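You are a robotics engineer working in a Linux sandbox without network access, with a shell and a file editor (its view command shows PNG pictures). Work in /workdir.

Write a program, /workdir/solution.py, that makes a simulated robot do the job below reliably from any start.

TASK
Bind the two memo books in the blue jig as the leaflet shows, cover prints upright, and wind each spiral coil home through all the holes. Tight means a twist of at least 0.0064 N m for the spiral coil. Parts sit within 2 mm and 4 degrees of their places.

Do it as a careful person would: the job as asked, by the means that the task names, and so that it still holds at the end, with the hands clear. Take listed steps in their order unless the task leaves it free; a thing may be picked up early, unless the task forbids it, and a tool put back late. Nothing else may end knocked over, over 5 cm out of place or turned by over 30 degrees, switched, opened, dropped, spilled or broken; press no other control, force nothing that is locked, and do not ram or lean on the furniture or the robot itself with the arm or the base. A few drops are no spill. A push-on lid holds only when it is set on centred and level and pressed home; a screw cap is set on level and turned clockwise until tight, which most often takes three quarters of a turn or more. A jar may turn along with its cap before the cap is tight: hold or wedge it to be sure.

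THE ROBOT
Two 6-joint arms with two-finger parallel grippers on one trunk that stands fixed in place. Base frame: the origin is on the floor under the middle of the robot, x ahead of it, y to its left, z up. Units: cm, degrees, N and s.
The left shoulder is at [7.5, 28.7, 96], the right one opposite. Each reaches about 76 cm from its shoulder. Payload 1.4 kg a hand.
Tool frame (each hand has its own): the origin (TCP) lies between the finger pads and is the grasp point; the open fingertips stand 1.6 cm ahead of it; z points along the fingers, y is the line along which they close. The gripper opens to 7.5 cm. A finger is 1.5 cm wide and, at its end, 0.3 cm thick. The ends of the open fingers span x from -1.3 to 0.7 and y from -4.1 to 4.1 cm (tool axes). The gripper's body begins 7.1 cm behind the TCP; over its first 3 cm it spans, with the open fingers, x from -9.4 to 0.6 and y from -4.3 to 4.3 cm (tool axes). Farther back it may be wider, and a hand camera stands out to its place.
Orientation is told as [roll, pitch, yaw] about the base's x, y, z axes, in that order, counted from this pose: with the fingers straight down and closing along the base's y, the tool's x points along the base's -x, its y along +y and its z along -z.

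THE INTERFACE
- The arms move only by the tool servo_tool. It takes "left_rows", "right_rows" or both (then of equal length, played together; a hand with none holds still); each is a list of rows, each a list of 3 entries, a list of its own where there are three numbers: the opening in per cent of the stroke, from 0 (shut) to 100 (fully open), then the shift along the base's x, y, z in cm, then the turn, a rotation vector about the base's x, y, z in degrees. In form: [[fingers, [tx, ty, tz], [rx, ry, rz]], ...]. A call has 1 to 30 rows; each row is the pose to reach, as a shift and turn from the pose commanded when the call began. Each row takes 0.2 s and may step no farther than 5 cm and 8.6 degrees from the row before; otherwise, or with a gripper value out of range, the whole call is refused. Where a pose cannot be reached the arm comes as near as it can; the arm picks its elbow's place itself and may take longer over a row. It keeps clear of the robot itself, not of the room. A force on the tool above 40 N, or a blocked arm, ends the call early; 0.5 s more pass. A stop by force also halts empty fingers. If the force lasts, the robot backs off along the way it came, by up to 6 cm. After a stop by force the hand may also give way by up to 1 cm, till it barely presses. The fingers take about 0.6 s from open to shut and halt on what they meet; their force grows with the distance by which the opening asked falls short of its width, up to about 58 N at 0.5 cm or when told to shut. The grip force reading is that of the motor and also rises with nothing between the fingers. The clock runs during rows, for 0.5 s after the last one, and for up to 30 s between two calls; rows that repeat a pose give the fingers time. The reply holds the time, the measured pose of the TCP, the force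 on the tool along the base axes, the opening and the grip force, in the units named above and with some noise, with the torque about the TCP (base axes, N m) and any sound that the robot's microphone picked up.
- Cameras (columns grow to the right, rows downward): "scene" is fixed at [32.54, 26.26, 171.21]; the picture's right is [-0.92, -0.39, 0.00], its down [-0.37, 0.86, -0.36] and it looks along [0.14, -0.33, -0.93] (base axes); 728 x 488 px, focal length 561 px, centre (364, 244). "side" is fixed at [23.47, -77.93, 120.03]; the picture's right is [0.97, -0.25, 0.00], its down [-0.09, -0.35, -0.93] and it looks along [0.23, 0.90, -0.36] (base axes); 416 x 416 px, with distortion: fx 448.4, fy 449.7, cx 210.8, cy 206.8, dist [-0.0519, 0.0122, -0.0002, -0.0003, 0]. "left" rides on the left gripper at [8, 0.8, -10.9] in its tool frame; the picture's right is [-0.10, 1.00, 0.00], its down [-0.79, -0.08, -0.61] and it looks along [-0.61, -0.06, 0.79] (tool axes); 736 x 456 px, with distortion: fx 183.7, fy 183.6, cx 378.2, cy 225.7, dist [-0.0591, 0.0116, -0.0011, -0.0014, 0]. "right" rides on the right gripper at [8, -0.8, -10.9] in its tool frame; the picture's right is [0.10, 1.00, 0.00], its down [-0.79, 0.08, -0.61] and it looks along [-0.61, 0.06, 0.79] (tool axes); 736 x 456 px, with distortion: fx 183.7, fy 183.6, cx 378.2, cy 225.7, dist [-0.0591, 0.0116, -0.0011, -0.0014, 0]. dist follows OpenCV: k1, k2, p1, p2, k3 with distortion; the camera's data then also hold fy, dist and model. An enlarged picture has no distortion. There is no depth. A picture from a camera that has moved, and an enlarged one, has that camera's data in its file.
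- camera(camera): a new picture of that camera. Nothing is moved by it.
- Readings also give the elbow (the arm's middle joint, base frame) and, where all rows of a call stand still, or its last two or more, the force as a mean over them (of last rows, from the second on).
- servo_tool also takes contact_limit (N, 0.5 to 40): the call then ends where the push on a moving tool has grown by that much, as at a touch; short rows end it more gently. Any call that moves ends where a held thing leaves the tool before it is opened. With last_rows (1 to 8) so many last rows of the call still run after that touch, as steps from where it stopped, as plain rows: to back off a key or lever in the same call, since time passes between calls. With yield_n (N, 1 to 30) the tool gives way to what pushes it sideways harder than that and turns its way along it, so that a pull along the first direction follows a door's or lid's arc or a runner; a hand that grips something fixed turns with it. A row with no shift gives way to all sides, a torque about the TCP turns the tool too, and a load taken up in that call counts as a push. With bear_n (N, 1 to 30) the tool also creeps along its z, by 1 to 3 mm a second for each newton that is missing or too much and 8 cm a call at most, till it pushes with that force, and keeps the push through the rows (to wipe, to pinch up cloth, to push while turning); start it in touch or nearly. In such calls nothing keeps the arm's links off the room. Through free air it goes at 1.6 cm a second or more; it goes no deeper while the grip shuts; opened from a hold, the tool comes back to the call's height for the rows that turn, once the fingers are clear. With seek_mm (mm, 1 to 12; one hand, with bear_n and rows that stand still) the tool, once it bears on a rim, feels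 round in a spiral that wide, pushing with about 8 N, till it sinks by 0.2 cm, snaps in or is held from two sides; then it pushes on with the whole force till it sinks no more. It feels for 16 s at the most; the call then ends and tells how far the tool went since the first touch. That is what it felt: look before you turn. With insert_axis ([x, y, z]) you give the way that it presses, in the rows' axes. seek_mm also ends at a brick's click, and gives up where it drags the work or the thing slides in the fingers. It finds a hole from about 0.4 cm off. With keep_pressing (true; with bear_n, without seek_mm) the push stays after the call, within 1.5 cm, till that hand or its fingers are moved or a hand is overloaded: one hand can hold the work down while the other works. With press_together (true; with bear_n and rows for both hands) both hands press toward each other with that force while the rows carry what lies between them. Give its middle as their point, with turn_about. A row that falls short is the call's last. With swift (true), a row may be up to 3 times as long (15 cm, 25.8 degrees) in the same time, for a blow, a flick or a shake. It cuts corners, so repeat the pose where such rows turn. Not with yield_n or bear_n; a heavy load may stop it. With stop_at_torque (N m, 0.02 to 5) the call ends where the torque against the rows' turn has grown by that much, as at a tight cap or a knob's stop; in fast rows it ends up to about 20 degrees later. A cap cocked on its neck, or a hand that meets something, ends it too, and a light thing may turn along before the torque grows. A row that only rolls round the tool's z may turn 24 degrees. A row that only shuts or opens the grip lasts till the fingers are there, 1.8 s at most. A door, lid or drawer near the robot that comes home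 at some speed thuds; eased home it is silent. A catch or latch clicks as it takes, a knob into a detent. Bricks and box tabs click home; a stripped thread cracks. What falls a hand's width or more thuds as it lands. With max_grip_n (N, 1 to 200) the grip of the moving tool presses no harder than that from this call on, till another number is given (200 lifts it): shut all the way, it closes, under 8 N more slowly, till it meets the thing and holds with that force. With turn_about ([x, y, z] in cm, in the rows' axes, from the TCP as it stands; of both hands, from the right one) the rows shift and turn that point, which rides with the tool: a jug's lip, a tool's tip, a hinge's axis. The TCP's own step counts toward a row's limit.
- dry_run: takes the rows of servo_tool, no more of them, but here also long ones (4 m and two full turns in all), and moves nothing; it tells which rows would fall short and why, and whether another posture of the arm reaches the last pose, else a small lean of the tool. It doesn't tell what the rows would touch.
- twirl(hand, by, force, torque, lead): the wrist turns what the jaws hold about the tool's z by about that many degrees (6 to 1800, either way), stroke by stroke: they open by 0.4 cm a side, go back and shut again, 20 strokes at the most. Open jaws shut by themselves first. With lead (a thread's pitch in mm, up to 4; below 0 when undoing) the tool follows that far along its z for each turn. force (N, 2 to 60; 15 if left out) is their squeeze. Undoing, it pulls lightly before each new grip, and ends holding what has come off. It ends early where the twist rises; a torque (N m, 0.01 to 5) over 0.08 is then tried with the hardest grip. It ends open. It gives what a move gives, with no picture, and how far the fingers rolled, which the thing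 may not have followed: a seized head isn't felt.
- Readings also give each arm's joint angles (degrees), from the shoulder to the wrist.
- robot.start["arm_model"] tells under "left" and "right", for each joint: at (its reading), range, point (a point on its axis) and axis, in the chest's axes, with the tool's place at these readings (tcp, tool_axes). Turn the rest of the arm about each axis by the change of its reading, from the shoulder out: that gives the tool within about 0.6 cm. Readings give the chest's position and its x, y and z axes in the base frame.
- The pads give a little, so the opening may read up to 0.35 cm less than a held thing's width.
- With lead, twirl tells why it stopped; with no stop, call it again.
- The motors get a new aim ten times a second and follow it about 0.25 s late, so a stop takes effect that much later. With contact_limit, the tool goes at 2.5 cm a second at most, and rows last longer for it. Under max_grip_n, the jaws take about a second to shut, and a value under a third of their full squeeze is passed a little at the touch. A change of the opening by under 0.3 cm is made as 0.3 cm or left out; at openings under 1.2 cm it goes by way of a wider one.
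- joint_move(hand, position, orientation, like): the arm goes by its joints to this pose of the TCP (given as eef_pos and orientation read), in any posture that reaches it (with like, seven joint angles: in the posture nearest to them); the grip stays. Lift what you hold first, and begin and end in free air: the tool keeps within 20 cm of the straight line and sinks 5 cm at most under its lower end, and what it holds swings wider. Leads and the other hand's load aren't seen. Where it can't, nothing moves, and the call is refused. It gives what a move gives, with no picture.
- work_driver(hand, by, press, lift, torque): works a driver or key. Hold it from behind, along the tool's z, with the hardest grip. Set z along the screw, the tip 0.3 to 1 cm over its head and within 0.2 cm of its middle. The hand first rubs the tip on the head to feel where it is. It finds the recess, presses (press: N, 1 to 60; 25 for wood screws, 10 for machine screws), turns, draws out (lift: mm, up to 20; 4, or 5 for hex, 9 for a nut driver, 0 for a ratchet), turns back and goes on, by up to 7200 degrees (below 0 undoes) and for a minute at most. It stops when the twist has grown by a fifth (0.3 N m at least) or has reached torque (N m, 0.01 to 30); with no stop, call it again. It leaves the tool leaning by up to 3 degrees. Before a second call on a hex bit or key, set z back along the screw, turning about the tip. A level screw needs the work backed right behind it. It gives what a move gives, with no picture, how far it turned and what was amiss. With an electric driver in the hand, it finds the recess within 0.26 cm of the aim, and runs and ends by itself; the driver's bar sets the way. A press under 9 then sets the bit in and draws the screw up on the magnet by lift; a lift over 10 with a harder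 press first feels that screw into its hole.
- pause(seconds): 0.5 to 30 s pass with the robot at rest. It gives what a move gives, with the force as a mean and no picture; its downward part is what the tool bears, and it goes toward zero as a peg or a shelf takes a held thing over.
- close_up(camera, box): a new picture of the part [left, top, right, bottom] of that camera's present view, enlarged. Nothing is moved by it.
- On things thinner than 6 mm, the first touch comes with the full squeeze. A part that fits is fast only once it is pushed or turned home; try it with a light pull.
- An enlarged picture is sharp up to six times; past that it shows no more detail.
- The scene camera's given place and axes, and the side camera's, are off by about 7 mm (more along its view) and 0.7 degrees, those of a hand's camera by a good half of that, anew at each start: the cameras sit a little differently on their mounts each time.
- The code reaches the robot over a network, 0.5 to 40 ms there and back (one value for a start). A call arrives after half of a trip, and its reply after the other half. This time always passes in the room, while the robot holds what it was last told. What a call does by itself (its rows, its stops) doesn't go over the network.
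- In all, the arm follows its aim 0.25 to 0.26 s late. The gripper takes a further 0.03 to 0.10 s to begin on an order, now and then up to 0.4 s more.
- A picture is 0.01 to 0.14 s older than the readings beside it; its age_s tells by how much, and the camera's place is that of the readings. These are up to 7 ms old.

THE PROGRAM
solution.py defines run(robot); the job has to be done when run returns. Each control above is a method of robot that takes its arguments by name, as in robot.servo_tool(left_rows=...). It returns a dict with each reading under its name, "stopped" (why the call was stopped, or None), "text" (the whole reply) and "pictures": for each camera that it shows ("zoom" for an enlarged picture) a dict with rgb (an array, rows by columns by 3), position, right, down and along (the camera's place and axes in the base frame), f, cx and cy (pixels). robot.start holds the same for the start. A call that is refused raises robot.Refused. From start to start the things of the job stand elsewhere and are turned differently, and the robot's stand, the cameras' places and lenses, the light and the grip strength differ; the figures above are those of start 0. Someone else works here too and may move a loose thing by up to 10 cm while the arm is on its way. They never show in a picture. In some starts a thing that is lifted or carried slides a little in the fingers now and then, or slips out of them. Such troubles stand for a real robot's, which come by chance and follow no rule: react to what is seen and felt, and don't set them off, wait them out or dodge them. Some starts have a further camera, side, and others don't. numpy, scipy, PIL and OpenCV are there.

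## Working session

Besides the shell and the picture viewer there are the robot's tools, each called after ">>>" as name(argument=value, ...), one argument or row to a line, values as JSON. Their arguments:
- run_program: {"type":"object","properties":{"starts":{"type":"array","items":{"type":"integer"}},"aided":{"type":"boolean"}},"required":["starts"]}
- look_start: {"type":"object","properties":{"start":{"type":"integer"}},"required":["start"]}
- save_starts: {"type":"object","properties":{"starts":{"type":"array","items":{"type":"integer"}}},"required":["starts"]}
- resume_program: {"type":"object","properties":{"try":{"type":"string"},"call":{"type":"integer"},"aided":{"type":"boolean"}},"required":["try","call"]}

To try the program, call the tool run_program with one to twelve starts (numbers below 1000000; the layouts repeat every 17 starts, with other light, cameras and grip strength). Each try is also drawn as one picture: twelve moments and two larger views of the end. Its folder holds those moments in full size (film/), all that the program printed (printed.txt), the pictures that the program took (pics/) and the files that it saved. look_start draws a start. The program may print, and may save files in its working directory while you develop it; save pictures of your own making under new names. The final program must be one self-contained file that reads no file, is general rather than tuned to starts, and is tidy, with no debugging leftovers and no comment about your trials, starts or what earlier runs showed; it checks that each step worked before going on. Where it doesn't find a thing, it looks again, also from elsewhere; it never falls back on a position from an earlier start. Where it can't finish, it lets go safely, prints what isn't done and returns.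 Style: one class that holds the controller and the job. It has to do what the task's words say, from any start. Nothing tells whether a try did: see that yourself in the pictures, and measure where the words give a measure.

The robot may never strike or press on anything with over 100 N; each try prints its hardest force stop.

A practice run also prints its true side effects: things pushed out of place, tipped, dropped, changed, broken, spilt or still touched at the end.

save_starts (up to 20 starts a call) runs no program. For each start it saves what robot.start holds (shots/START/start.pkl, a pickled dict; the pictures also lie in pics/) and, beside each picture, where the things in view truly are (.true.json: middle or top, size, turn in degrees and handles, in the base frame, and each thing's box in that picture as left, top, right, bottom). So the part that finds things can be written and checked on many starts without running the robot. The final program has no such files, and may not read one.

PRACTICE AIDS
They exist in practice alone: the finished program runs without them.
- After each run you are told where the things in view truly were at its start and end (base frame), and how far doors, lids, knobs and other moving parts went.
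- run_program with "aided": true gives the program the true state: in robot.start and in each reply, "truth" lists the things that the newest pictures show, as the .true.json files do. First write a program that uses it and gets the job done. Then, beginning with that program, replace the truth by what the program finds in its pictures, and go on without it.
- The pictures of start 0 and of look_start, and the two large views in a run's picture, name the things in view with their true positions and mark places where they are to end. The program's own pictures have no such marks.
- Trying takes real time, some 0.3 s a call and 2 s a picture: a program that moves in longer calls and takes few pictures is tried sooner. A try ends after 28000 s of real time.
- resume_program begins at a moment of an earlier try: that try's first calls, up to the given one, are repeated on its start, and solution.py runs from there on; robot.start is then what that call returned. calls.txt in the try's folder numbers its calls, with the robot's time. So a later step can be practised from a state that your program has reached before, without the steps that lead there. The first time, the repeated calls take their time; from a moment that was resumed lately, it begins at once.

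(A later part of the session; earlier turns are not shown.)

```bash
cd /workdir; cat tools/base.py
```

```text
from types import SimpleNamespace as Record

import cv2
import numpy as np
from scipy.spatial import ConvexHull
from scipy.spatial.transform import Rotation

X, Y, Z = np.eye(3)


# ---------------------------------------------------------------- poses

def turn(vector):
    """Rotation matrix of a rotation vector in degrees."""
    return cv2.Rodrigues(np.radians(np.asarray(vector, float)))[0]


def turn_vector(matrix):
    return Rotation.from_matrix(matrix[:3, :3]).as_rotvec(degrees=True)


def pose(point=(0, 0, 0), axes=np.eye(3)):
    T = np.eye(4)
    T[:3, :3], T[:3, 3] = axes, point
    return T


def nudge(x):
    """Pose of a shift x[:3] and a turn x[3:6]."""
    return pose(x[:3], turn(x[3:6]))


def gap(A, B):
    """The nudge that takes pose A to pose B, in A's axes."""
    D = inverse(A) @ B
    return np.r_[D[:3, 3], turn_vector(D)]


def inverse(T):
    return pose(-T[:3, 3] @ T[:3, :3], T[:3, :3].T)


def carry(T, points):
    return np.asarray(points, float) @ T[:3, :3].T + T[:3, 3]


def unit(v):
    return v / np.maximum(np.linalg.norm(v, axis=-1, keepdims=True), 1e-9)


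def cheapest(options, penalty):
    """Of options (cost, *details), the one whose cost and penalty add up to the least."""
    best = (np.inf,)
    for cost, *details in sorted(options, key=lambda option: option[0]):
        if cost < best[0]:
            best = min(best, (cost + penalty(*details), *details), key=lambda option: option[0])
    return best


def slopes(function, x, step=0.01):
    """Value and Jacobian of a function."""
    value = function(x)
    return value, np.stack([(function(x + step * e) - value) / step for e in np.eye(len(x))], -1)


# ---------------------------------------------------------------- solids

def box(xs, ys, zs):
    return np.array([(x, y, z) for x in xs for y in ys for z in zs], float)


def within(planes, points, margin=0.0):
    return np.any([(points @ p[:, :3].T + p[:, 3] < margin).all(1) for p in planes], 0)


def solid(parts, spacing=0.3):
    """A union of convex parts [(corners, tint)], with points along its sharp edges."""
    planes, rows = [], []
    for corners, tint in parts:
        corners = np.asarray(corners, float)
        faces = np.unique(ConvexHull(corners).equations.round(6), axis=0)
        planes.append(faces)
        on = np.abs(corners @ faces[:, :3].T + faces[:, 3]) < 1e-3
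        for i, j in zip(*np.triu_indices(len(corners), 1)):
            both = faces[on[i] & on[j], :3]
            if len(both) == 2:
                run = corners[j] - corners[i]
                count = max(1, round(np.linalg.norm(run) / spacing))
                rows += [(corners[i] + run * (k + 0.5) / count, unit(run), both[0], both[1], tint)
                         for k in range(count)]
    point, along, one, other, tint = map(np.array, zip(*rows))
    keep = np.ones(len(point), bool)
    for a, b in ((one, other), (other, one)):
        beyond = point + 0.03 * unit(b - a * (a * b).sum(1, keepdims=True))
        keep &= ~within(planes, beyond - 0.005 * a) | within(planes, beyond + 0.01 * a)
    return Record(planes=planes, tints=[t for _, t in parts], corners=np.vstack([c for c, _ in parts]), wire=0,
                  point=point[keep], along=along[keep], one=one[keep], other=other[keep], tint=tint[keep])


def first_hit(body, eye, points, margin=0.0):
    """For rays from eye through points: how far (1 is at the point) the body is met, and in which tint."""
    rays = points - eye
    best, tint = np.full(len(points), np.inf), np.full(len(points), -1)
    for faces, own in zip(body.planes, body.tints):
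        rate = rays @ faces[:, :3].T
        at = (margin - faces[:, :3] @ eye - faces[:, 3]) / np.where(rate == 0, 1e-9, rate)
        enter = np.where(rate < 0, at, 0).max(1).clip(0)
        hit = (enter < np.where(rate >= 0, at, np.inf).min(1)) & (enter < best)
        best[hit], tint[hit] = enter[hit], own
    return best, tint


# ---------------------------------------------------------------- pictures

ANY, TABLE, BLUE, WOOD, YELLOW, RED, NEUTRAL, DARK = range(-1, 7)


def view_of(picture):
    u, _, v = np.linalg.svd(np.array([picture["right"], picture["down"], picture["along"]]).T)
    return Record(rgb=picture["rgb"], place=pose(picture["position"], u @ v), dist=picture.get("dist"),
                  f=np.array([picture["f"], picture.get("fy", picture["f"])]),
                  centre=np.array([picture["cx"], picture["cy"]]) - 0.5,
                  size=np.array(picture["rgb"].shape[1::-1]),
                  log=cv2.GaussianBlur(np.log(picture["rgb"].astype(np.float32) + 6), (0, 0), 0.8))


def project(view, points):
    """Pixels of points given in the camera's axes."""
    x = points[..., :2] / np.maximum(points[..., 2:], 0.3)
    if view.dist is not None:
        k1, k2, p1, p2, _ = view.dist
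        a, b = x[..., 0], x[..., 1]
        r = a * a + b * b
        g = 1 + k1 * r + k2 * r * r
        x = np.stack([a * g + 2 * p1 * a * b + p2 * (r + 2 * a * a),
                      b * g + p1 * (r + 2 * b * b) + 2 * p2 * a * b], -1)
    return x * view.f + view.centre


def read(image, pixels):
    pixels = pixels.astype(np.float32)
    return cv2.remap(image, pixels[..., 0], pixels[..., 1], cv2.INTER_LINEAR, borderMode=cv2.BORDER_REPLICATE)


def chroma(log):
    return log[..., [0, 2]] - log[..., [1]]


def table_chroma(view, points):
    """The table's colour in a picture, from points (in the camera's axes) that mostly lie on it."""
    pixel = project(view, points)
    pixel = pixel[(points[:, 2] > 2) & (pixel > 0).all(1) & (pixel < view.size).all(1)]
    c = chroma(read(view.log, pixel[None])[0])
    c = c[c.sum(1) < np.median(c.sum(1))]
    return np.median(c, 0)


def likeness(c, tint):
    """How well colours c (red and blue against the table's) suit a tint, 0 to 1."""
    a, b = c[..., 0], c[..., 1]
    x = {TABLE: 0.17 - np.hypot(a, b), BLUE: np.minimum(b - a - 0.33, -a - 0.08),
         WOOD: np.minimum(np.minimum(a - 0.15, a - b - 0.22), 0.1 - b), YELLOW: np.minimum(-0.2 - b, 0.34 - a),
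         RED: np.minimum(a - 0.5, b - 0.1), NEUTRAL: np.minimum(0.3 - np.abs(a - b), a + b - 0.12)}[tint]
    return 1 / (1 + np.exp(np.clip(-x / 0.04, -30, 30)))


def edge_points(view, body, place, others, limit):
    """The edge points of a body (place: its pose in the camera) that show, with the tints beside them."""
    eye = inverse(place)[:3, 3]
    ray = eye - body.point
    faces = 1 if body.wire else sum((normal * ray).sum(1) > 0 for normal in (body.one, body.other))
    facing = faces > 0 if len(body.planes) > 1 else faces == 1
    seen = carry(place, body.point)
    pixel = project(view, seen)
    pick = np.flatnonzero(facing & (seen[:, 2] > 2) & (pixel > 3).all(1) & (pixel < view.size - 4).all(1))
    pick = pick[first_hit(body, eye, body.point[pick], -0.01)[0] > 1]
    for other, at, margin in others:
        pick = pick[first_hit(other, inverse(at)[:3, 3], carry(inverse(at), seen[pick]), margin)[0] > 1]
    if len(pick) > limit:
        pick = pick[np.linspace(0, len(pick) - 1, limit).astype(int)]
    point = body.point[pick]
    out = unit(np.cross(body.along[pick], ray[pick]))
    run = unit(project(view, carry(place, point + 0.01 * body.along[pick])) - pixel[pick])
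    normal = run[:, ::-1] * [-1, 1]
    out *= np.sign(((project(view, carry(place, point + 0.01 * out)) - pixel[pick]) * normal).sum(1))[:, None]
    if body.wire:
        flank = np.arange(len(pick)) % 2 * 2 - 1
        point = point + body.wire * out * flank[:, None]
        return point, project(view, carry(place, point)), normal * flank[:, None], [0 * flank + DARK, 0 * flank + ANY]
    sides = []
    for sign in (-1, 1):
        beside = point + sign * out * 3 * seen[pick, 2:] / view.f[0]
        depth, tint = first_hit(body, eye, beside)
        for other, at, _ in others:
            d, t = first_hit(other, inverse(at)[:3, 3], carry(inverse(at) @ place, beside))
            depth, tint = np.minimum(d, depth), np.where(d < depth, t, tint)
        sides.append(tint)
    return point, pixel[pick], normal, sides


def edge_peaks(view, pixel, normal, sides, reach, count=6):
    """The likeliest edges across each point: their offsets in pixels and their weights."""
    steps = np.arange(-reach - 4, reach + 5.0)
    line = pixel[:, None] + steps[:, None] * normal[:, None]
    run = (normal[:, ::-1] * [-1, 1])[:, None]
    colour = sum(read(view.log, line + k * run) for k in (-3, -1.5, 0, 1.5, 3)) / 5
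    rise = np.linalg.norm(colour[:, 2:] - colour[:, :-2], axis=2)
    before, here, after = rise[:, 2:-4], rise[:, 3:-3], rise[:, 4:-2]
    floor = 1.5 * np.median(rise) + 0.01
    weight = ((here >= after) & (here > before)) * np.clip((here - floor) / (here + 0.08), 0, 1)
    c, brighter = chroma(colour) - view.table, (colour[:, 7:-1] - colour[:, 1:-7]).mean(2)
    for side, sign, near, far in ((sides[0], 1, c[:, 1:-7], c[:, 7:-1]), (sides[1], -1, c[:, 7:-1], c[:, 1:-7])):
        weight[side == DARK] *= sign * brighter[side == DARK] > 0
        for tint in set(side) - {ANY, DARK}:
            rows = side == tint
            weight[rows] *= 0.1 + 0.9 * likeness(near[rows], tint)
            rows &= sides[0] != sides[1]
            if tint != NEUTRAL:
                weight[rows] *= 1 - 0.8 * likeness(far[rows], tint)
    offset = steps[4:-4] + np.clip(0.5 * (before - after) / np.minimum(before - 2 * here + after, -1e-6), -0.5, 0.5)
    best = np.argsort(-weight, 1)[:, :count]
    return np.take_along_axis(offset, best, 1), np.take_along_axis(weight, best, 1)


def reach_of_colour(view, place, starts, way):
    """How far the colour of a flat face goes on from these points of it."""
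    steps = np.arange(0, 3, 0.02)
    colour = read(view.log, project(view, carry(place, starts[:, None] + steps[:, None] * way)))
    change = np.median(np.linalg.norm(colour - np.median(colour[:, :10], (0, 1)), axis=2), 0)
    return steps[np.argmax(change > 0.45 * change.max())]


def settle(sights, x0, cov, tries=60, limit=450):
    """Find the unknowns x (prior x0, cov) with which the bodies' edges lie on those in the pictures.

    A sight is (view, body, function from x to the body's pose in the camera, other bodies that may hide it).
    Gives x, the information gained on it, and the share of the edges that were found."""
    random = np.random.default_rng(0)
    prior, x, spread = np.linalg.inv(cov), np.array(x0, float), cov
    gained, share = 0 * prior, 0.0
    for stage in range(4):
        found = []
        for view, body, place, others in sights:
            point, pixel, normal, sides = edge_points(view, body, place(x), others(x), limit)
            if len(point) >= 5:
                J = slopes(lambda v: (project(view, carry(place(v), point)) * normal).sum(1), x)[1]
                reach = int(np.clip(2.5 * np.percentile(np.sqrt(((J @ spread) * J).sum(1)), 80), 5, 110))
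                found.append((J, *edge_peaks(view, pixel, normal, sides, reach), np.full(len(J), reach)))
        if not found:
            return np.array(x0, float), 0 * prior, 0.0
        J, offset, weight, reach = (np.concatenate(part).astype(np.float32) for part in zip(*found))
        step = random.multivariate_normal(0 * x, spread, tries if reach.max() > 6 else 1)
        step[0] = 0
        for width in np.geomspace(max(reach.mean() / 4, 1.5), 0.9, 12):
            miss = offset - (step @ J.T).astype(np.float32)[..., None]
            pull = weight * np.exp(-0.5 * (miss / width) ** 2)
            total = pull.sum(2)
            trust = 0.3 / width ** 2 / (total + 0.15)
            gained = np.einsum("kn,ni,nj->kij", total * trust, J, J, optimize=True)
            away = x + step - x0
            score = 0.3 * np.log(total + 0.15).sum(1) - 0.5 * ((away @ prior) * away).sum(1)
            step += np.linalg.solve(gained + prior, (((pull * miss).sum(2) * trust) @ J - away @ prior)[..., None])[..., 0]
            best = np.argsort(-score)[:max(1, int(len(step) * 0.8))]
            step, gained, total = step[best], gained[best], total[best]
        x, gained, share = x + step[0], gained[0], float((total[0] > 0.15).mean())
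        spread = np.linalg.inv(prior + gained / (300, 30, 3, 1)[stage])
    return x, gained, share


# ---------------------------------------------------------------- the things of the job

LEAN = 15.0
SHEET = (12.7, 7.6)


def station(k):
    """A trough of the jig: x into its back wall, y from its end stop to the holes, z up the wall."""
    return pose((-0.43, -14.35 + 15.5 * k, 1.55), turn(Y * LEAN))


def jig_parts():
    parts = [(box((-3.95, 3.95), (-15.85, 15.85), (0.02, 0.75)), NEUTRAL)]
    for k in (0, 1):
        low = lambda x: (x * np.sin(np.radians(LEAN)) - 0.8) / np.cos(np.radians(LEAN))
        local = [box((0, 0.82), (-0.82, 11.24), (0, 4.97)),
                 [(x, y, z) for x in (-1.87, 0.82) for y in (-0.82, 13.97) for z in (0, low(x))],
                 [(x, y, z) for y in (-0.82, 11.24)
                  for x, z in ((-1.24, 0), (-1.87, 0), (-1.87, 1.28), (-1.64, 1.28), (-1.24, 0.64))],
                 [(x, y, z) for x in (0, -1.24)
                  for y, z in ((-0.82, 0), (0, 0), (0, 2.27), (-0.41, 2.97), (-0.82, 2.97))],
                 [(x, y, z) for y in (1.77, 8.8) for x, z in ((0.82, low(0.82)), (0.82, 4.12), (3.14, low(3.14)))]]
        parts += [(carry(station(k), corners), BLUE) for corners in local]
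    return parts


THICK = (0.2, 0.4, 0.4, 0.2)          # back board, squared block, ruled block, cover


def sheet_tint(side, layer):
    return (NEUTRAL, YELLOW, NEUTRAL, RED if side == "left" else DARK)[layer]


def sheet_part(side, layer, T=np.eye(4)):
    """A sheet: x toward its back, y toward its holes, z up from the middle of its lower edge."""
    t = THICK[layer] / 2
    return carry(T, box((-t, t), (-6.35, 6.35), (0, 7.6))), sheet_tint(side, layer)


def slot(layer):
    return pose((5.4 - 3.6 * layer, 0, 0.6))


def rack_parts(side, taken):
    return [(box((-6.9, 6.9), (-5, 5), (0.02, 2.6)), WOOD)] + [sheet_part(side, k, slot(k)) for k in range(taken, 4)]


def post(radius, low, high):
    angles = np.arange(8) * np.pi / 4
    return np.array([(radius * np.cos(a), radius * np.sin(a), z) for a in angles for z in (low, high)])


def board_parts():
    return [(box((-2.5, 2.5), (-7, 7), (0.02, 1.2)), WOOD)]


PITCH, COIL_RADIUS, WIRE_LENGTH = 0.847, 0.8, 9.64
MOUTH = (0.44, 6.36, 7.6)             # where a coil's axis meets the top of a book, in the cover's axes


def helix(heights):
    angle = 2 * np.pi * np.asarray(heights) / PITCH
    return np.stack([COIL_RADIUS * np.cos(angle), COIL_RADIUS * np.sin(angle), heights], -1)


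def coil(foot=0.0):
    """A spiral coil that begins at some height of a fixed screw line."""
    heights = foot + np.arange(0.4, WIRE_LENGTH - 0.4, PITCH / 40)
    return Record(planes=[], tints=[], corners=post(0.9, foot, foot + 9.8), wire=0.08, foot=foot, point=helix(heights),
                  along=unit(helix(heights + 0.001) - helix(heights)))


def wire_evidence(view, place, heights, others):
    """For heights along a coil's screw line: 1 where the picture shows wire, -1 where it shows none."""
    core = carry(place, helix(heights))
    pixel = project(view, core)
    across = unit(project(view, carry(place, helix(heights + 0.001))) - pixel)[:, ::-1] * [-1, 1]
    light = view.log.mean(2)
    shade = [read(light, (pixel + k * across * view.f[0] / core[:, 2:])[None])[0] for k in (-0.17, -0.04, 0, 0.04, 0.17)]
    middle = np.min(shade[1:4], 0)
    ridge = np.minimum(shade[0], shade[4]) - middle
    shown = (core[:, 2] > 2) & (pixel > 3).all(1) & (pixel < view.size - 4).all(1)
    for other, at, margin in others:
        shown &= first_hit(other, inverse(at)[:3, 3], carry(inverse(at), core), margin)[0] > 1
    wire = shown & (ridge > 0.25)
    if wire.sum() < 20:
        return 0 * heights
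    bright = np.clip((middle - np.percentile(middle[wire], 80) - 0.3) / 0.25, 0, 1)
    return shown * (np.clip((ridge - 0.1) / 0.2, 0, 1) * (1 - bright) - bright * (ridge < 0.25))


def finger_parts(opening, rows=3):
    cuts = [(1.6, (-0.78, 0.49), 0.3), (-1.42, (-2.83, 0.73), 0.63), (-3.5, (-4.24, 0.86), 1.42), (-7.1, (-6.7, 1), 3.0)]
    return [([(x, s * (opening / 2 + y), z) for z, xs, w in cuts[k:k + 2] for x in xs for y in (0, w)], NEUTRAL)
            for s in (-1, 1) for k in range(rows)]


def hand_parts(opening):
    return finger_parts(opening) + [(box((-9.4, 0.8), (-4.5, 4.5), (-10, -6.9)), NEUTRAL),
                                    (box((-8.5, -0.5), (-4, 4), (-26, -10)), NEUTRAL)]


def seek(view, camera, body, level, xs, ys, yaws, covers=(), count=3):
    """The places on the table (x, y, yaw) where a picture's colours suit a body best, with their scores."""
    colour = chroma(cv2.GaussianBlur(view.log, (0, 0), 1)) - view.table
    tints = sorted({TABLE, *body.tints})
    maps = np.dstack([likeness(colour, min(tint, NEUTRAL)) for tint in tints]).astype(np.float32)
    hidden = np.zeros(maps.shape[:2], np.uint8)
    for corners in covers:
        cv2.fillConvexPoly(hidden, cv2.convexHull(project(view, corners).clip(-3000, 3000).astype(np.int32)), 1)
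    maps[hidden > 0] = 0.3
    random = np.random.default_rng(0)
    low, high = body.corners.min(0), body.corners.max(0)
    probes = random.uniform(low - [1.5, 1.5, 0], high + [1.5, 1.5, 0], (260, 3))
    grid = np.stack(np.meshgrid(np.arange(*xs, 0.8), np.arange(*ys, 0.8), level), -1).reshape(-1, 3)
    cells = np.unique(grid // 12, axis=0, return_inverse=True)[1].ravel()
    C, found = inverse(camera), []
    for yaw in yaws:
        R = turn(Z * yaw)
        for cell in range(cells.max() + 1):
            spots = grid[cells == cell]
            tint = first_hit(body, (camera[:3, 3] - spots.mean(0)) @ R, probes)[1].clip(TABLE)
            weight = np.array([0.3 if t >= NEUTRAL else 1 for t in tint]) / np.sqrt(np.bincount(tint)[tint] + 10)
            pixels = project(view, carry(C, spots)[:, None] + probes @ R.T @ C[:3, :3].T).astype(np.float32)
            seen = cv2.remap(maps, pixels[..., 0], pixels[..., 1], cv2.INTER_NEAREST, borderValue=[0.25] * 4)
            score = seen[:, np.arange(len(tint)), np.searchsorted(tints, tint)] @ weight / weight.sum()
            found.append((score.max(), *spots[score.argmax(), :2], yaw))
    best = []
    for row in sorted(found, reverse=True):
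        if len(best) < count and all(np.hypot(row[1] - b[1], row[2] - b[2]) > 2.5 or abs(row[3] - b[3]) > 15 for b in best):
            best.append(row)
    return best


# ---------------------------------------------------------------- arms

def chain_of(start, side):
    model, used = start["arm_model"][side], [0, 1, 3, 4, 5, 6]
    chest = pose(start["chest position"], np.array(start["chest axes"]).T)
    u, _, v = np.linalg.svd(chest[:3, :3] @ np.array(model["tool_axes"]).T)
    return Record(used=used, at=np.array(model["at"])[used], limits=np.array(model["range"])[used].T,
                  points=carry(chest, model["point"])[used], tool=pose(carry(chest, model["tcp"]), u @ v),
                  axes=unit(np.array(model["axis"])[used] @ chest[:3, :3].T))


def forward(chain, q):
    """The tool's pose, and each joint's point and axis."""
    T, points, axes = np.eye(4), [], []
    for point, axis, angle in zip(chain.points, chain.axes, q - chain.at):
        points.append(T[:3, :3] @ point + T[:3, 3])
        axes.append(T[:3, :3] @ axis)
        R = turn(axis * angle)
        T = T @ pose(point - R @ point, R)
    return T @ chain.tool, np.array(points), np.array(axes)


def solve(chain, goal, q, margin=0.0, rounds=40):
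    """The joint angles near q that bring the tool to a pose, and by how much they miss it."""
    for _ in range(rounds):
        T, points, axes = forward(chain, q)
        miss = np.r_[goal[:3, 3] - T[:3, 3], 15 * np.radians(turn_vector(goal[:3, :3] @ T[:3, :3].T))]
        if np.linalg.norm(miss) < 2e-3:
            break
        J = np.c_[np.cross(axes, T[:3, 3] - points), 15 * axes].T
        step = np.degrees(np.linalg.solve(J.T @ J + 0.5 * np.eye(6), J.T @ miss))
        q = np.clip(q + step * min(1, 17 / np.abs(step).max()), chain.limits[0] + margin, chain.limits[1] - margin)
    return q, np.linalg.norm(miss)
```

```bash
cd /workdir; sed -n 1,470p tools/bind.py
```

```text
from base import *

SIDES = ("left", "right")
TABLE_TOP = 74.0
OUTWARD = {"left": 1, "right": -1}
OTHER = {"left": "right", "right": "left"}
DOWN = np.diag([-1.0, 1, -1])
DEAD_BAND = np.array([0.32, 0.03, 0.78, 0.77, 0.68, 0.6])    # degrees; the shoulder's is per cm of the hand's reach
SAG = np.array([0, -0.16, -0.2, 0, 0, 0])
WANDER = 0.45
SPOTS = [0.065 * k ** 0.5 * np.array([np.cos(2.4 * k), np.sin(2.4 * k)]) * (k % 3 > 0) for k in range(18)]
HOME = 7.1
LENS = np.array([8, 0, -10.9])


def leaning(heading, pitch):
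    """Tool axes with the fingers turned from straight down toward a heading."""
    return turn(Z * heading) @ turn(-Y * pitch) @ DOWN


def viewpoint(point, target, below=14, heading=None):
    """The pose at a point from which a hand's camera sees a target, so many degrees clear of the fingers."""
    way, pitch = target - point, 0
    heading = np.degrees(np.arctan2(way[1], way[0])) if heading is None else heading
    for _ in range(4):
        ray = (target - carry(pose(point, leaning(heading, pitch)), LENS)) @ turn(Z * heading)
        pitch = np.degrees(np.arctan2(ray[0], -ray[2])) + below - 33
    return pose(point, leaning(heading, pitch))


def blend(A, B, count):
    step = gap(A, B)
    return [A @ nudge(step * (k + 1) / count) for k in range(count)]


def shifted(T, shift):
    return pose(shift) @ T


class Binder:
    def __init__(self, robot):
        self.robot, self.now = robot, dict(robot.start)
        self.arms, self.things, self.slots = {}, {}, {}
        self.x, self.cov = np.zeros(0), np.zeros((0, 0))
        self.laid = dict.fromkeys(SIDES, 0)
        self.pegged, self.doubted = [-4, 4], set()
        for side in SIDES:
            lens = view_of(robot.start["pictures"][side])
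            self.arms[side] = Record(chain=chain_of(robot.start, side), way=np.zeros(6), stuck=np.zeros(6), opening=7.5, lens=lens,
                                     mount=inverse(self.reading(side)) @ lens.place, table=None)
            self.arms[side].seen = self.arms[side].aim = self.joints(side)
            self.unknown(side, [2] * 5 + [4] + [WANDER] * 6 + [0.4] * 3)
            self.unknown(side + " mount", [0.3] * 6)

    # ------------------------------------------------------------ what is believed

    def unknown(self, name, spread):
        if name not in self.slots:
            self.slots[name] = slice(len(self.x), len(self.x) + len(spread))
            self.x, self.cov = np.pad(self.x, (0, len(spread))), np.pad(self.cov, (0, len(spread)))
        s = self.slots[name]
        self.x[s] = self.cov[s] = self.cov[:, s] = 0
        self.loosen(name, spread)

    def loosen(self, name, spread):
        self.cov[self.slots[name], self.slots[name]] += np.diag(np.square(spread))

    def expect(self, name, body, place, spread, holder=None, **notes):
        self.things[name] = Record(body=body, place=place, holder=holder, **notes)
        self.unknown(name, spread)

    def where(self, name, x=None):
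        x = self.x if x is None else x
        thing = self.things[name]
        place = thing.place @ nudge(x[self.slots[name]])
        if thing.holder is None:
            return place
        return (self.tool if thing.holder in SIDES else self.where)(thing.holder, x) @ place

    def reading(self, side):
        angles = Rotation.from_euler("xyz", self.now[side + "_orientation"], degrees=True)
        return pose(self.now[side + "_eef_pos"], angles.as_matrix() @ DOWN)

    def joints(self, side):
        chain = self.arms[side].chain
        key = (*self.now[side + "_eef_pos"], *self.now[side + "_orientation"])
        if getattr(chain, "key", None) != key:
            chain.key, chain.q = key, solve(chain, self.reading(side), np.array(self.now[side + "_joint angles"])[chain.used], -3)[0]
        return chain.q

    def kept(self, side, q):
        """How much of the arm's local error, as last seen, still holds at q."""
        return np.exp(-np.sum((q - self.arms[side].seen) ** 2) / 55 ** 2)

    def true_chain(self, side, q, x=None):
        chain, e = self.arms[side].chain, (self.x if x is None else x)[self.slots[side]]
        return Record(at=chain.at - e[:6] - self.kept(side, q) * e[6:12], points=chain.points + e[12:],
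                      tool=shifted(chain.tool, e[12:]), axes=chain.axes, limits=chain.limits)

    def tool(self, side, x=None, q=None):
        q = self.joints(side) if q is None else q
        return forward(self.true_chain(side, q, x), q)[0]

    def camera(self, side, x=None):
        x = self.x if x is None else x
        return self.tool(side, x) @ self.arms[side].mount @ nudge(x[self.slots[side + " mount"]])

    def age(self, side):
        arm, q = self.arms[side], self.joints(side)
        if np.abs(q - arm.seen).max() > 0.15:
            kept, s = self.kept(side, q), slice(self.slots[side].start + 6, self.slots[side].start + 12)
            self.x[s] *= kept
            self.cov[s] *= kept
            self.cov[:, s] *= kept
            self.cov[s, s] += np.eye(6) * (WANDER ** 2 * (1 - kept ** 2) + 0.06 ** 2)
            arm.seen = q

    # ------------------------------------------------------------ seeing

    def call(self, name, **arguments):
        reply = getattr(self.robot, name)(**arguments)
        self.now.update(reply)
        return reply

    def picture(self, side, points=None, border=2.0):
        """A picture by a hand's camera, enlarged to these points of the room if any are given."""
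        arm = self.arms[side]
        if points is None:
            view = view_of(self.call("camera", camera=side)["pictures"][side])
        else:
            seen = carry(inverse(self.camera(side)), points)
            seen = seen[seen[:, 2] > np.maximum(2, 0.4 * np.abs(seen[:, :2]).max(1))]
            if not len(seen):
                return self.picture(side)
            pixels, rim = project(arm.lens, seen), border * arm.lens.f / seen[:, 2:]
            low = np.clip((pixels - rim).min(0), 0, arm.lens.size - 60)
            high = np.clip((pixels + rim).max(0), low + 60, arm.lens.size)
            view = view_of(self.call("close_up", camera=side, box=[*map(float, low), *map(float, high)])["pictures"]["zoom"])
        if arm.table is None:
            ground = np.array([(x, y, TABLE_TOP) for x in np.arange(32, 56, 0.7) for y in np.arange(-20, 30, 0.7)])
            arm.table = table_chroma(view, carry(inverse(view.place), ground))
        view.table, view.side = arm.table, side
        T = view.place @ inverse(arm.mount)
        self.now[side + "_eef_pos"] = T[:3, 3]
        self.now[side + "_orientation"] = Rotation.from_matrix(T[:3, :3] @ DOWN).as_euler("xyz", degrees=True)
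        for each in SIDES:
            self.age(each)
        return view

    def trough(self, side, x=None):
        return self.where("jig", x) @ station(1 if side == "left" else 0)

    def seat(self, side, layer):
        return self.trough(side) @ pose((-sum(THICK[:layer]) - THICK[layer] / 2, 6.4, 0))

    def scenery(self, without=()):
        """The bodies on the table and the hands, with their poses."""
        found = {name: (thing.body, self.where(name)) for name, thing in self.things.items()}
        for side in SIDES:
            found[side + " hand"] = (solid(hand_parts(self.now[side + "_opening"]), 99), self.tool(side))
            if self.laid[side]:
                stack = box((-sum(THICK[:self.laid[side]]), 0), (0, 12.75), (0, 7.6))
                found[side + " sheet"] = (solid([(stack, sheet_tint(side, self.laid[side] - 1))], 99), self.trough(side))
        return [item for name, item in found.items() if name not in without]

    def weigh(self, view, body, place, others, least=0.3, near=None):
        """Fit a body to a picture, starting from its believed pose, and take the result into the belief."""
        def seen(x):
            return inverse(self.camera(view.side, x)) @ place(x)
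        T0, C = seen(self.x), inverse(self.camera(view.side))
        pivot = pose(body.point.mean(0) * (1 - (body.wire > 0) * (X + Y)))
        H = slopes(lambda x: gap(T0 @ pivot, seen(x) @ pivot), self.x)[1]
        rough = np.diag(np.square([0.015] * 3 + [0.1] * 3))
        spread = H @ self.cov @ H.T + rough
        search = 1.5 * spread + 4 * rough
        if near is not None:
            search = np.linalg.inv(np.linalg.inv(search) + np.diag(1 / np.square(near)))
        self.search = search
        hiding = [(other, C @ at, 0.25) for other, at in others]
        v, G, share = settle([(view, body, lambda v: T0 @ pivot @ nudge(v) @ inverse(pivot), lambda v: hiding)], np.zeros(6), search)
        pull = (G + np.linalg.inv(search)) @ v
        mix = np.linalg.inv(np.eye(6) + G @ spread)
        surprise = float(v @ np.linalg.solve(spread + 4 * rough, v))
        good = share >= least and surprise < 60
        self.note_fit(view, body, T0, T0 @ pivot @ nudge(v) @ inverse(pivot), hiding, v, G, share, surprise, good)
        if good:
            gain = self.cov @ H.T @ mix
            self.x = self.x + gain @ pull
            self.cov = self.cov - gain @ G @ H @ self.cov
            self.cov = (self.cov + self.cov.T) / 2
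        return good

    def note_fit(self, *a):
        pass

    def spot(self, view, name, **options):
        return self.weigh(view, self.things[name].body, lambda x: self.where(name, x), self.scenery([name]), **options)

    def look(self, side, *names, border=2.5, **options):
        """Measure these things with a hand's camera; tells whether all of them were found."""
        points = np.vstack([carry(self.where(name), self.things[name].body.point[::5]) for name in names])
        view = self.picture(side, points, border)
        return all([self.spot(view, name, **options) for name in names])

    def look_at_fingers(self, side):
        fingers = solid(finger_parts(self.now[side + "_opening"], 2), 0.12)
        keep = (fingers.point[:, 2] > -3.2) & (np.abs(fingers.along[:, 2]) + (fingers.point[:, 2] > 1.5) > 0.3)
        for name in ("point", "along", "one", "other", "tint"):
            setattr(fingers, name, getattr(fingers, name)[keep])
        view = self.picture(side, carry(self.tool(side), fingers.point), 1.2)
        return self.weigh(view, fingers, lambda x: self.tool(side, x), [])

    def discover(self, view, name, parts, xs, ys, yaws):
        """Search a picture for a thing on the table, and measure it."""
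        camera, body, before = self.camera(view.side), solid(parts), self.things.pop(name, None)
        level = self.where("jig")[2, 3] if "jig" in self.things else TABLE_TOP
        hand = inverse(camera) @ self.tool(view.side)
        covers = [carry(hand, corners) for corners, _ in finger_parts(self.now[view.side + "_opening"])]
        covers += [carry(inverse(camera) @ self.where(known), thing.body.corners)
                   for known, thing in self.things.items() if known not in self.doubted]
        for score, x, y, yaw in seek(view, camera, body, level, xs, ys, yaws, covers):
            self.note("seek", name, score, x, y, yaw)
            if score > 0.42:
                self.expect(name, body, pose((x, y, level), turn(Z * yaw)), [3, 3, 0.15, 0.1, 0.1, 2 if name == "jig" else 8])
                if self.look(view.side, name, border=2, least=0.35, near=[1, 1, 1, 4, 4, 6]):
                    return True
                del self.things[name]
        if before:
            self.expect(name, before.body, before.place, [0] * 6)
        return False

    # ------------------------------------------------------------ moving

    def angles(self, side, goal, q=None, margin=2.0):
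        """The joint readings at which the tool truly has a pose, and by how much they miss it."""
        q = self.joints(side) if q is None else q
        for _ in range(2):
            q, miss = solve(self.true_chain(side, q), goal, q, margin)
        return q, miss

    def drive(self, side, path, slack=False, **options):
        """Play joint angles as rows, with each joint led by its dead band; with slack, the others rest."""
        arm, first = self.arms[side], self.joints(side)
        aims, turned = [arm.aim], first
        for q in path:
            moved = np.abs(q - turned) > (0.01 if slack else 0.2)
            arm.way = np.where(moved, np.sign(q - turned), 0 if slack else arm.way)
            T, points, _ = forward(arm.chain, q)
            band = DEAD_BAND * [1, np.hypot(*(carry(T, -11 * Z) - points[1])[:2]), 1, 1, 1, 1]
            band += slack * 0.17 * np.clip(arm.stuck * arm.way, 0, 4)
            turned, aim = np.where(moved, q, turned), q + SAG + arm.way * band
            step = gap(forward(arm.chain, aims[-1])[0], forward(arm.chain, aim)[0])
            count = int(1 + max(np.linalg.norm(step[:3]) / 4.2, np.linalg.norm(step[3:]) / 7.5))
            aims += list(np.linspace(aims[-1], aim, count + 1)[1:])
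        aims += aims[-1:] * 2
        for k in range(0, len(aims) - 1, 30):
            origin, *part = [forward(arm.chain, aim)[0] for aim in aims[k:k + 31]]
            rows = [[arm.opening / 0.075, (T[:3, 3] - origin[:3, 3]).tolist(),
                     turn_vector(T[:3, :3] @ origin[:3, :3].T).tolist()] for T in part]
            stopped = self.call("servo_tool", **{side + "_rows": rows}, **options)["stopped"]
            if stopped:
                arm.aim, arm.way = self.joints(side) + SAG, np.zeros(6)
                raise RuntimeError("the %s arm was stopped: %s" % (side, stopped))
        short = (self.joints(side) - first) * arm.way < 0.3 * np.abs(path[-1] - first)
        arm.aim, arm.stuck = aims[-1], slack * short * arm.way * (1 + np.maximum(0, arm.stuck * arm.way))

    def grip(self, side, opening, force=200):
        self.arms[side].opening = opening
        rows = [[opening / 0.075, [0, 0, 0], [0, 0, 0]]] * 2
        self.call("servo_tool", **{side + "_rows": rows}, max_grip_n=force)
        return self.now[side + "_opening"]

    def trace(self, side, poses, q=None, margin=2.0):
        """Joint angles along a list of poses, and the worst miss."""
        path, worst = [], 0
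        for T in poses:
            q, miss = self.angles(side, T, q, margin)
            path.append(q)
            worst = max(worst, miss)
        return path, worst

    def line(self, side, *goals, step=0.8, **options):
        poses = [self.tool(side)]
        for goal in goals:
            way = gap(poses[-1], goal)
            poses += blend(poses[-1], goal, int(1 + max(np.linalg.norm(way[:3]), np.linalg.norm(way[3:]) / 4) / step))
        self.drive(side, self.trace(side, poses[1:])[0], **options)

    def home_in(self, side, goal, point=(0, 0, 0), within=0.15, tries=5):
        """Correct the arm until a point of the tool is where the goal puts it."""
        arm = self.arms[side]
        for _ in range(tries):
            miss = gap(self.tool(side) @ pose(point), goal @ pose(point))
            if np.linalg.norm(miss[:3]) < within and np.linalg.norm(miss[3:]) < 1:
                return True
            q, wanted = self.joints(side), self.angles(side, goal)[0]
            _, points, axes = forward(arm.chain, q)
            lever = np.maximum(8, np.linalg.norm(np.cross(axes, carry(goal, point) - points), axis=1))
            error = np.abs(np.radians(wanted - q)) * lever
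            self.drive(side, [np.where(error >= min(error.max(), within / 2), wanted, q)], slack=True)
        return False

    def obstacles(self, side, without=()):
        """What a hand has to keep clear of: bodies with their poses."""
        found = self.scenery([side + " hand", side + " load", *without])
        found.append((solid([(box((-30, 18), (-60, 60), (60, 93)), ANY)], 99), np.eye(4)))
        if "jig" in self.things:
            room = [box((-60, 40), (-70, 70), (-9, 0)), box((-90, -20), (39.5, 80), (0, 90)),
                    [(x, y, z) for y in (-35, 35) for x, z in ((4.5, 0), (24, 27), (40, 0))]]
            found.append((solid([(corners, ANY) for corners in room], 99), self.where("jig")))
        if "peg board" in self.things and "coils" not in without:
            found += [(solid([(post(0.95, 0, 11), ANY)], 99), self.where("peg board") @ pose(Y * y)) for y in self.pegged]
        return found

    def outline(self, side, opening=None):
        """Points on a hand and what it holds, in the tool's axes."""
        opening = self.now[side + "_opening"] if opening is None else opening
        lens = carry(self.arms[side].mount, box((-1.5, 1.5), (-1.5, 1.5), (-1.5, 1.5)))
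        hand = solid(hand_parts(opening) + [(lens, ANY)], 1.2)
        points = [hand.point, hand.corners, np.linspace((0, 0, -11), LENS, 8)]
        if side + " load" in self.things:
            load = self.things[side + " load"].body
            points.append(carry(inverse(self.tool(side)) @ self.where(side + " load"), load.point[::3]))
        return np.vstack(points)

    @staticmethod
    def room_left(points, poses, obstacles):
        """About the least distance of moving points from the obstacles."""
        points, least = np.vstack([carry(T, points) for T in poses]), np.inf
        for body, place in obstacles:
            local = carry(inverse(place), points)
            least = min([least] + [(local @ p[:, :3].T + p[:, 3]).max(1).min() for p in body.planes])
        return least

    def hardship(self, side, opening, without=()):
        """A function that tells how badly a list of poses lacks room or reach."""
        points, obstacles = self.outline(side, opening), self.obstacles(side, without)
        return lambda poses, room=1.8: (3 * max(0, room - self.room_left(points, poses, obstacles))
                                        + 5 * self.trace(side, poses, self.arms[side].chain.at, 5)[1])

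    def travel(self, side, goal):
        """Go to a pose through free air, over whatever stands in the way."""
        q0, points, obstacles = self.joints(side), self.outline(side), self.obstacles(side)
        q1, miss = self.angles(side, goal, self.arms[side].chain.at)
        if miss > 1:
            raise RuntimeError("a pose is out of the %s arm's reach" % side)
        ends = [self.tool(side), self.tool(side, q=q1)]
        need = min(2.0, self.room_left(points, ends, obstacles) - 0.15)
        best = None
        for up0, up1 in sorted(((a, b) for a in (0, 4, 8, 13) for b in (0, 4, 8, 13)), key=sum):
            stops = [q0] + [self.angles(side, shifted(T, (-0.3 * up, 0, up)), q)[0]
                            for T, q, up in zip(ends, (q0, q1), (up0, up1)) if up] + [q1]
            path = [q for a, b in zip(stops, stops[1:]) for q in np.linspace(a, b, 2 + int(np.linalg.norm(b - a) / 4.5))[1:]]
            room = self.room_left(points, [self.tool(side, q=q) for q in path], obstacles)
            if best is None or room > best[0]:
                best = room, path
            if room >= need:
                break
        self.note("travel", side, "room", best[0], "need", need, up0, up1, "q", q1)
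        if best[0] < min(need, 0.3):
            raise RuntimeError("no free way for the %s arm" % side)
        self.drive(side, best[1])

    def note(self, *a):
        pass

    def waiting_place(self, side):
        if "jig" not in self.things:
            return np.array([35, 13 * OUTWARD[side], TABLE_TOP + 28])
        x, y, z = self.where("jig")[:3, 3]
        return np.array([max(x - 22, 32), y + 16 * OUTWARD[side], z + 27])

    def stand_by(self, side):
        """Wait out of the other hand's way, with a view of the jig."""
        point = self.waiting_place(side)
        target = carry(self.where("jig"), (0, -2 * OUTWARD[side], 4)) if "jig" in self.things else point + (20, 0, -28)
        self.travel(side, viewpoint(point, target))

    # ------------------------------------------------------------ finding things

    def find(self, name, sides, parts, xs, ys, yaws):
        """Search a part of the table for a thing, from one place after another."""
        middle = np.array([np.mean(xs), np.mean(ys), TABLE_TOP])
        for forth, aside, up in ((-2, 0, 0), (3, -5, -4), (-2, 6, 4), (6, 3, 0)):
            for side in sides:
                point = self.waiting_place(side) + (forth, aside * OUTWARD[side], up)
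                self.travel(side, viewpoint(point, middle, heading=0))
                view = self.picture(side)
                if "jig" in self.things:
                    self.spot(view, "jig")
                found = self.discover(view, name, parts, xs, ys, yaws)
                self.stand_by(side)
                if found:
                    return self.doubted.discard(name)
        raise RuntimeError("the %s isn't to be found" % name)

    def find_rack(self, side):
        x, y, _ = self.where("jig")[:3, 3]
        ys = y + np.sort(np.array([4, 40]) * OUTWARD[side])
        self.find(side + " rack", [side], rack_parts(side, self.laid[side]), (x - 31, x + 6), ys, np.arange(-63, 64, 9))

    def find_board(self):
        x, y, _ = self.where("jig")[:3, 3]
        self.find("peg board", SIDES, board_parts(), (x - 31, x - 3), (y - 22, y + 22), np.arange(-63, 64, 9))

    def survey(self):
        """Find the jig, and learn from it and from the fingers how the arms and cameras truly stand."""
        for side in SIDES:
            self.stand_by(side)
            self.picture(side)
            self.look_at_fingers(side)
        self.find("jig", SIDES, jig_parts(), (35, 75), (-20, 30), (-6, 0, 6))
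        for side in SIDES:
            out = OUTWARD[side]
            self.spot(self.picture(side), "jig")
            self.travel(side, pose(self.where("jig")[:3, 3] + (-9, 9 * out, 20), turn(-Y * 20) @ leaning(-90 * out, 30)))
            self.look(side, "jig", border=5)
            self.grip(side, 2.4)
            self.look_at_fingers(side)
            self.find_rack(side)
        self.find_board()

    def confirm(self, side, name, *more, **options):
        """Measure a loose thing that a hand has come to; it has to be where it was."""
        if not self.look(side, name, *more, least=0.45, **options):
            self.doubted.add(name)
            raise RuntimeError("the %s isn't as it was" % name)

    def check_load(self, side, watcher, **options):
        """Make sure that a hand still holds its load, and measure how that now lies in the fingers."""
        load = side + " load"
        self.loosen(load, self.things[load].slides)
        for _ in range(3):
            if self.now[side + "_opening"] < self.things[load].width - 0.04:
                break
            view = self.picture(watcher, carry(self.where(load), self.things[load].body.corners), 4)
            self.spot(view, "jig")
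            if self.spot(view, load, least=0.5):
                return
            self.loosen(load, self.things[load].slides)
        raise RuntimeError("the %s hand's load isn't to be seen" % side)

    # ------------------------------------------------------------ the sheets

    def plan_sheet(self, side, layer):
        """The grasp (in the sheet's axes) and the tilt that suit both the rack and the jig."""
        out, best = OUTWARD[side], None
        hand = self.outline(side, 2.4)
        rack = self.where(side + " rack") @ slot(layer)
        at_rack, at_jig = self.obstacles(side, [side + " rack"]), self.obstacles(side, ["jig", side + " sheet"])
        for tilt in (-14, -10, -18, -22):
            seat = self.seat(side, layer) @ pose(axes=turn(Y * (tilt - LEAN)))
            for lean in (28, 35, 20):
                for along in (1, 0, 2, -1, 3, -2, 4, -3):
                    grasp = pose((0, along * out, 6.6), leaning(-90 * out, lean))
                    there = [rack @ grasp, shifted(rack @ grasp, 4 * Z)]
                    here = [seat @ grasp, shifted(seat @ grasp, (1.5, 0, 4)), shifted(seat @ grasp, (3.5, 0, 1.5))]
                    room = min(self.room_left(hand, there, at_rack), self.room_left(hand, here, at_jig))
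                    cost = 3 * max(0, 1.8 - room) + abs(tilt + 14) / 8 + abs(lean - 28) / 15 + abs(along - 1) / 5
                    if best is None or cost < best[0]:
                        cost += 10 * self.trace(side, there + here, self.arms[side].chain.at)[1]
                        if best is None or cost < best[0]:
                            best = cost, grasp, tilt, (lean, along, room)
        self.note("plan", side, layer, best[0], best[2:])
        return best[1:3]

    def fetch_sheet(self, side, layer):
        name = side + " rack"
        if name in self.doubted:
            self.find_rack(side)
```

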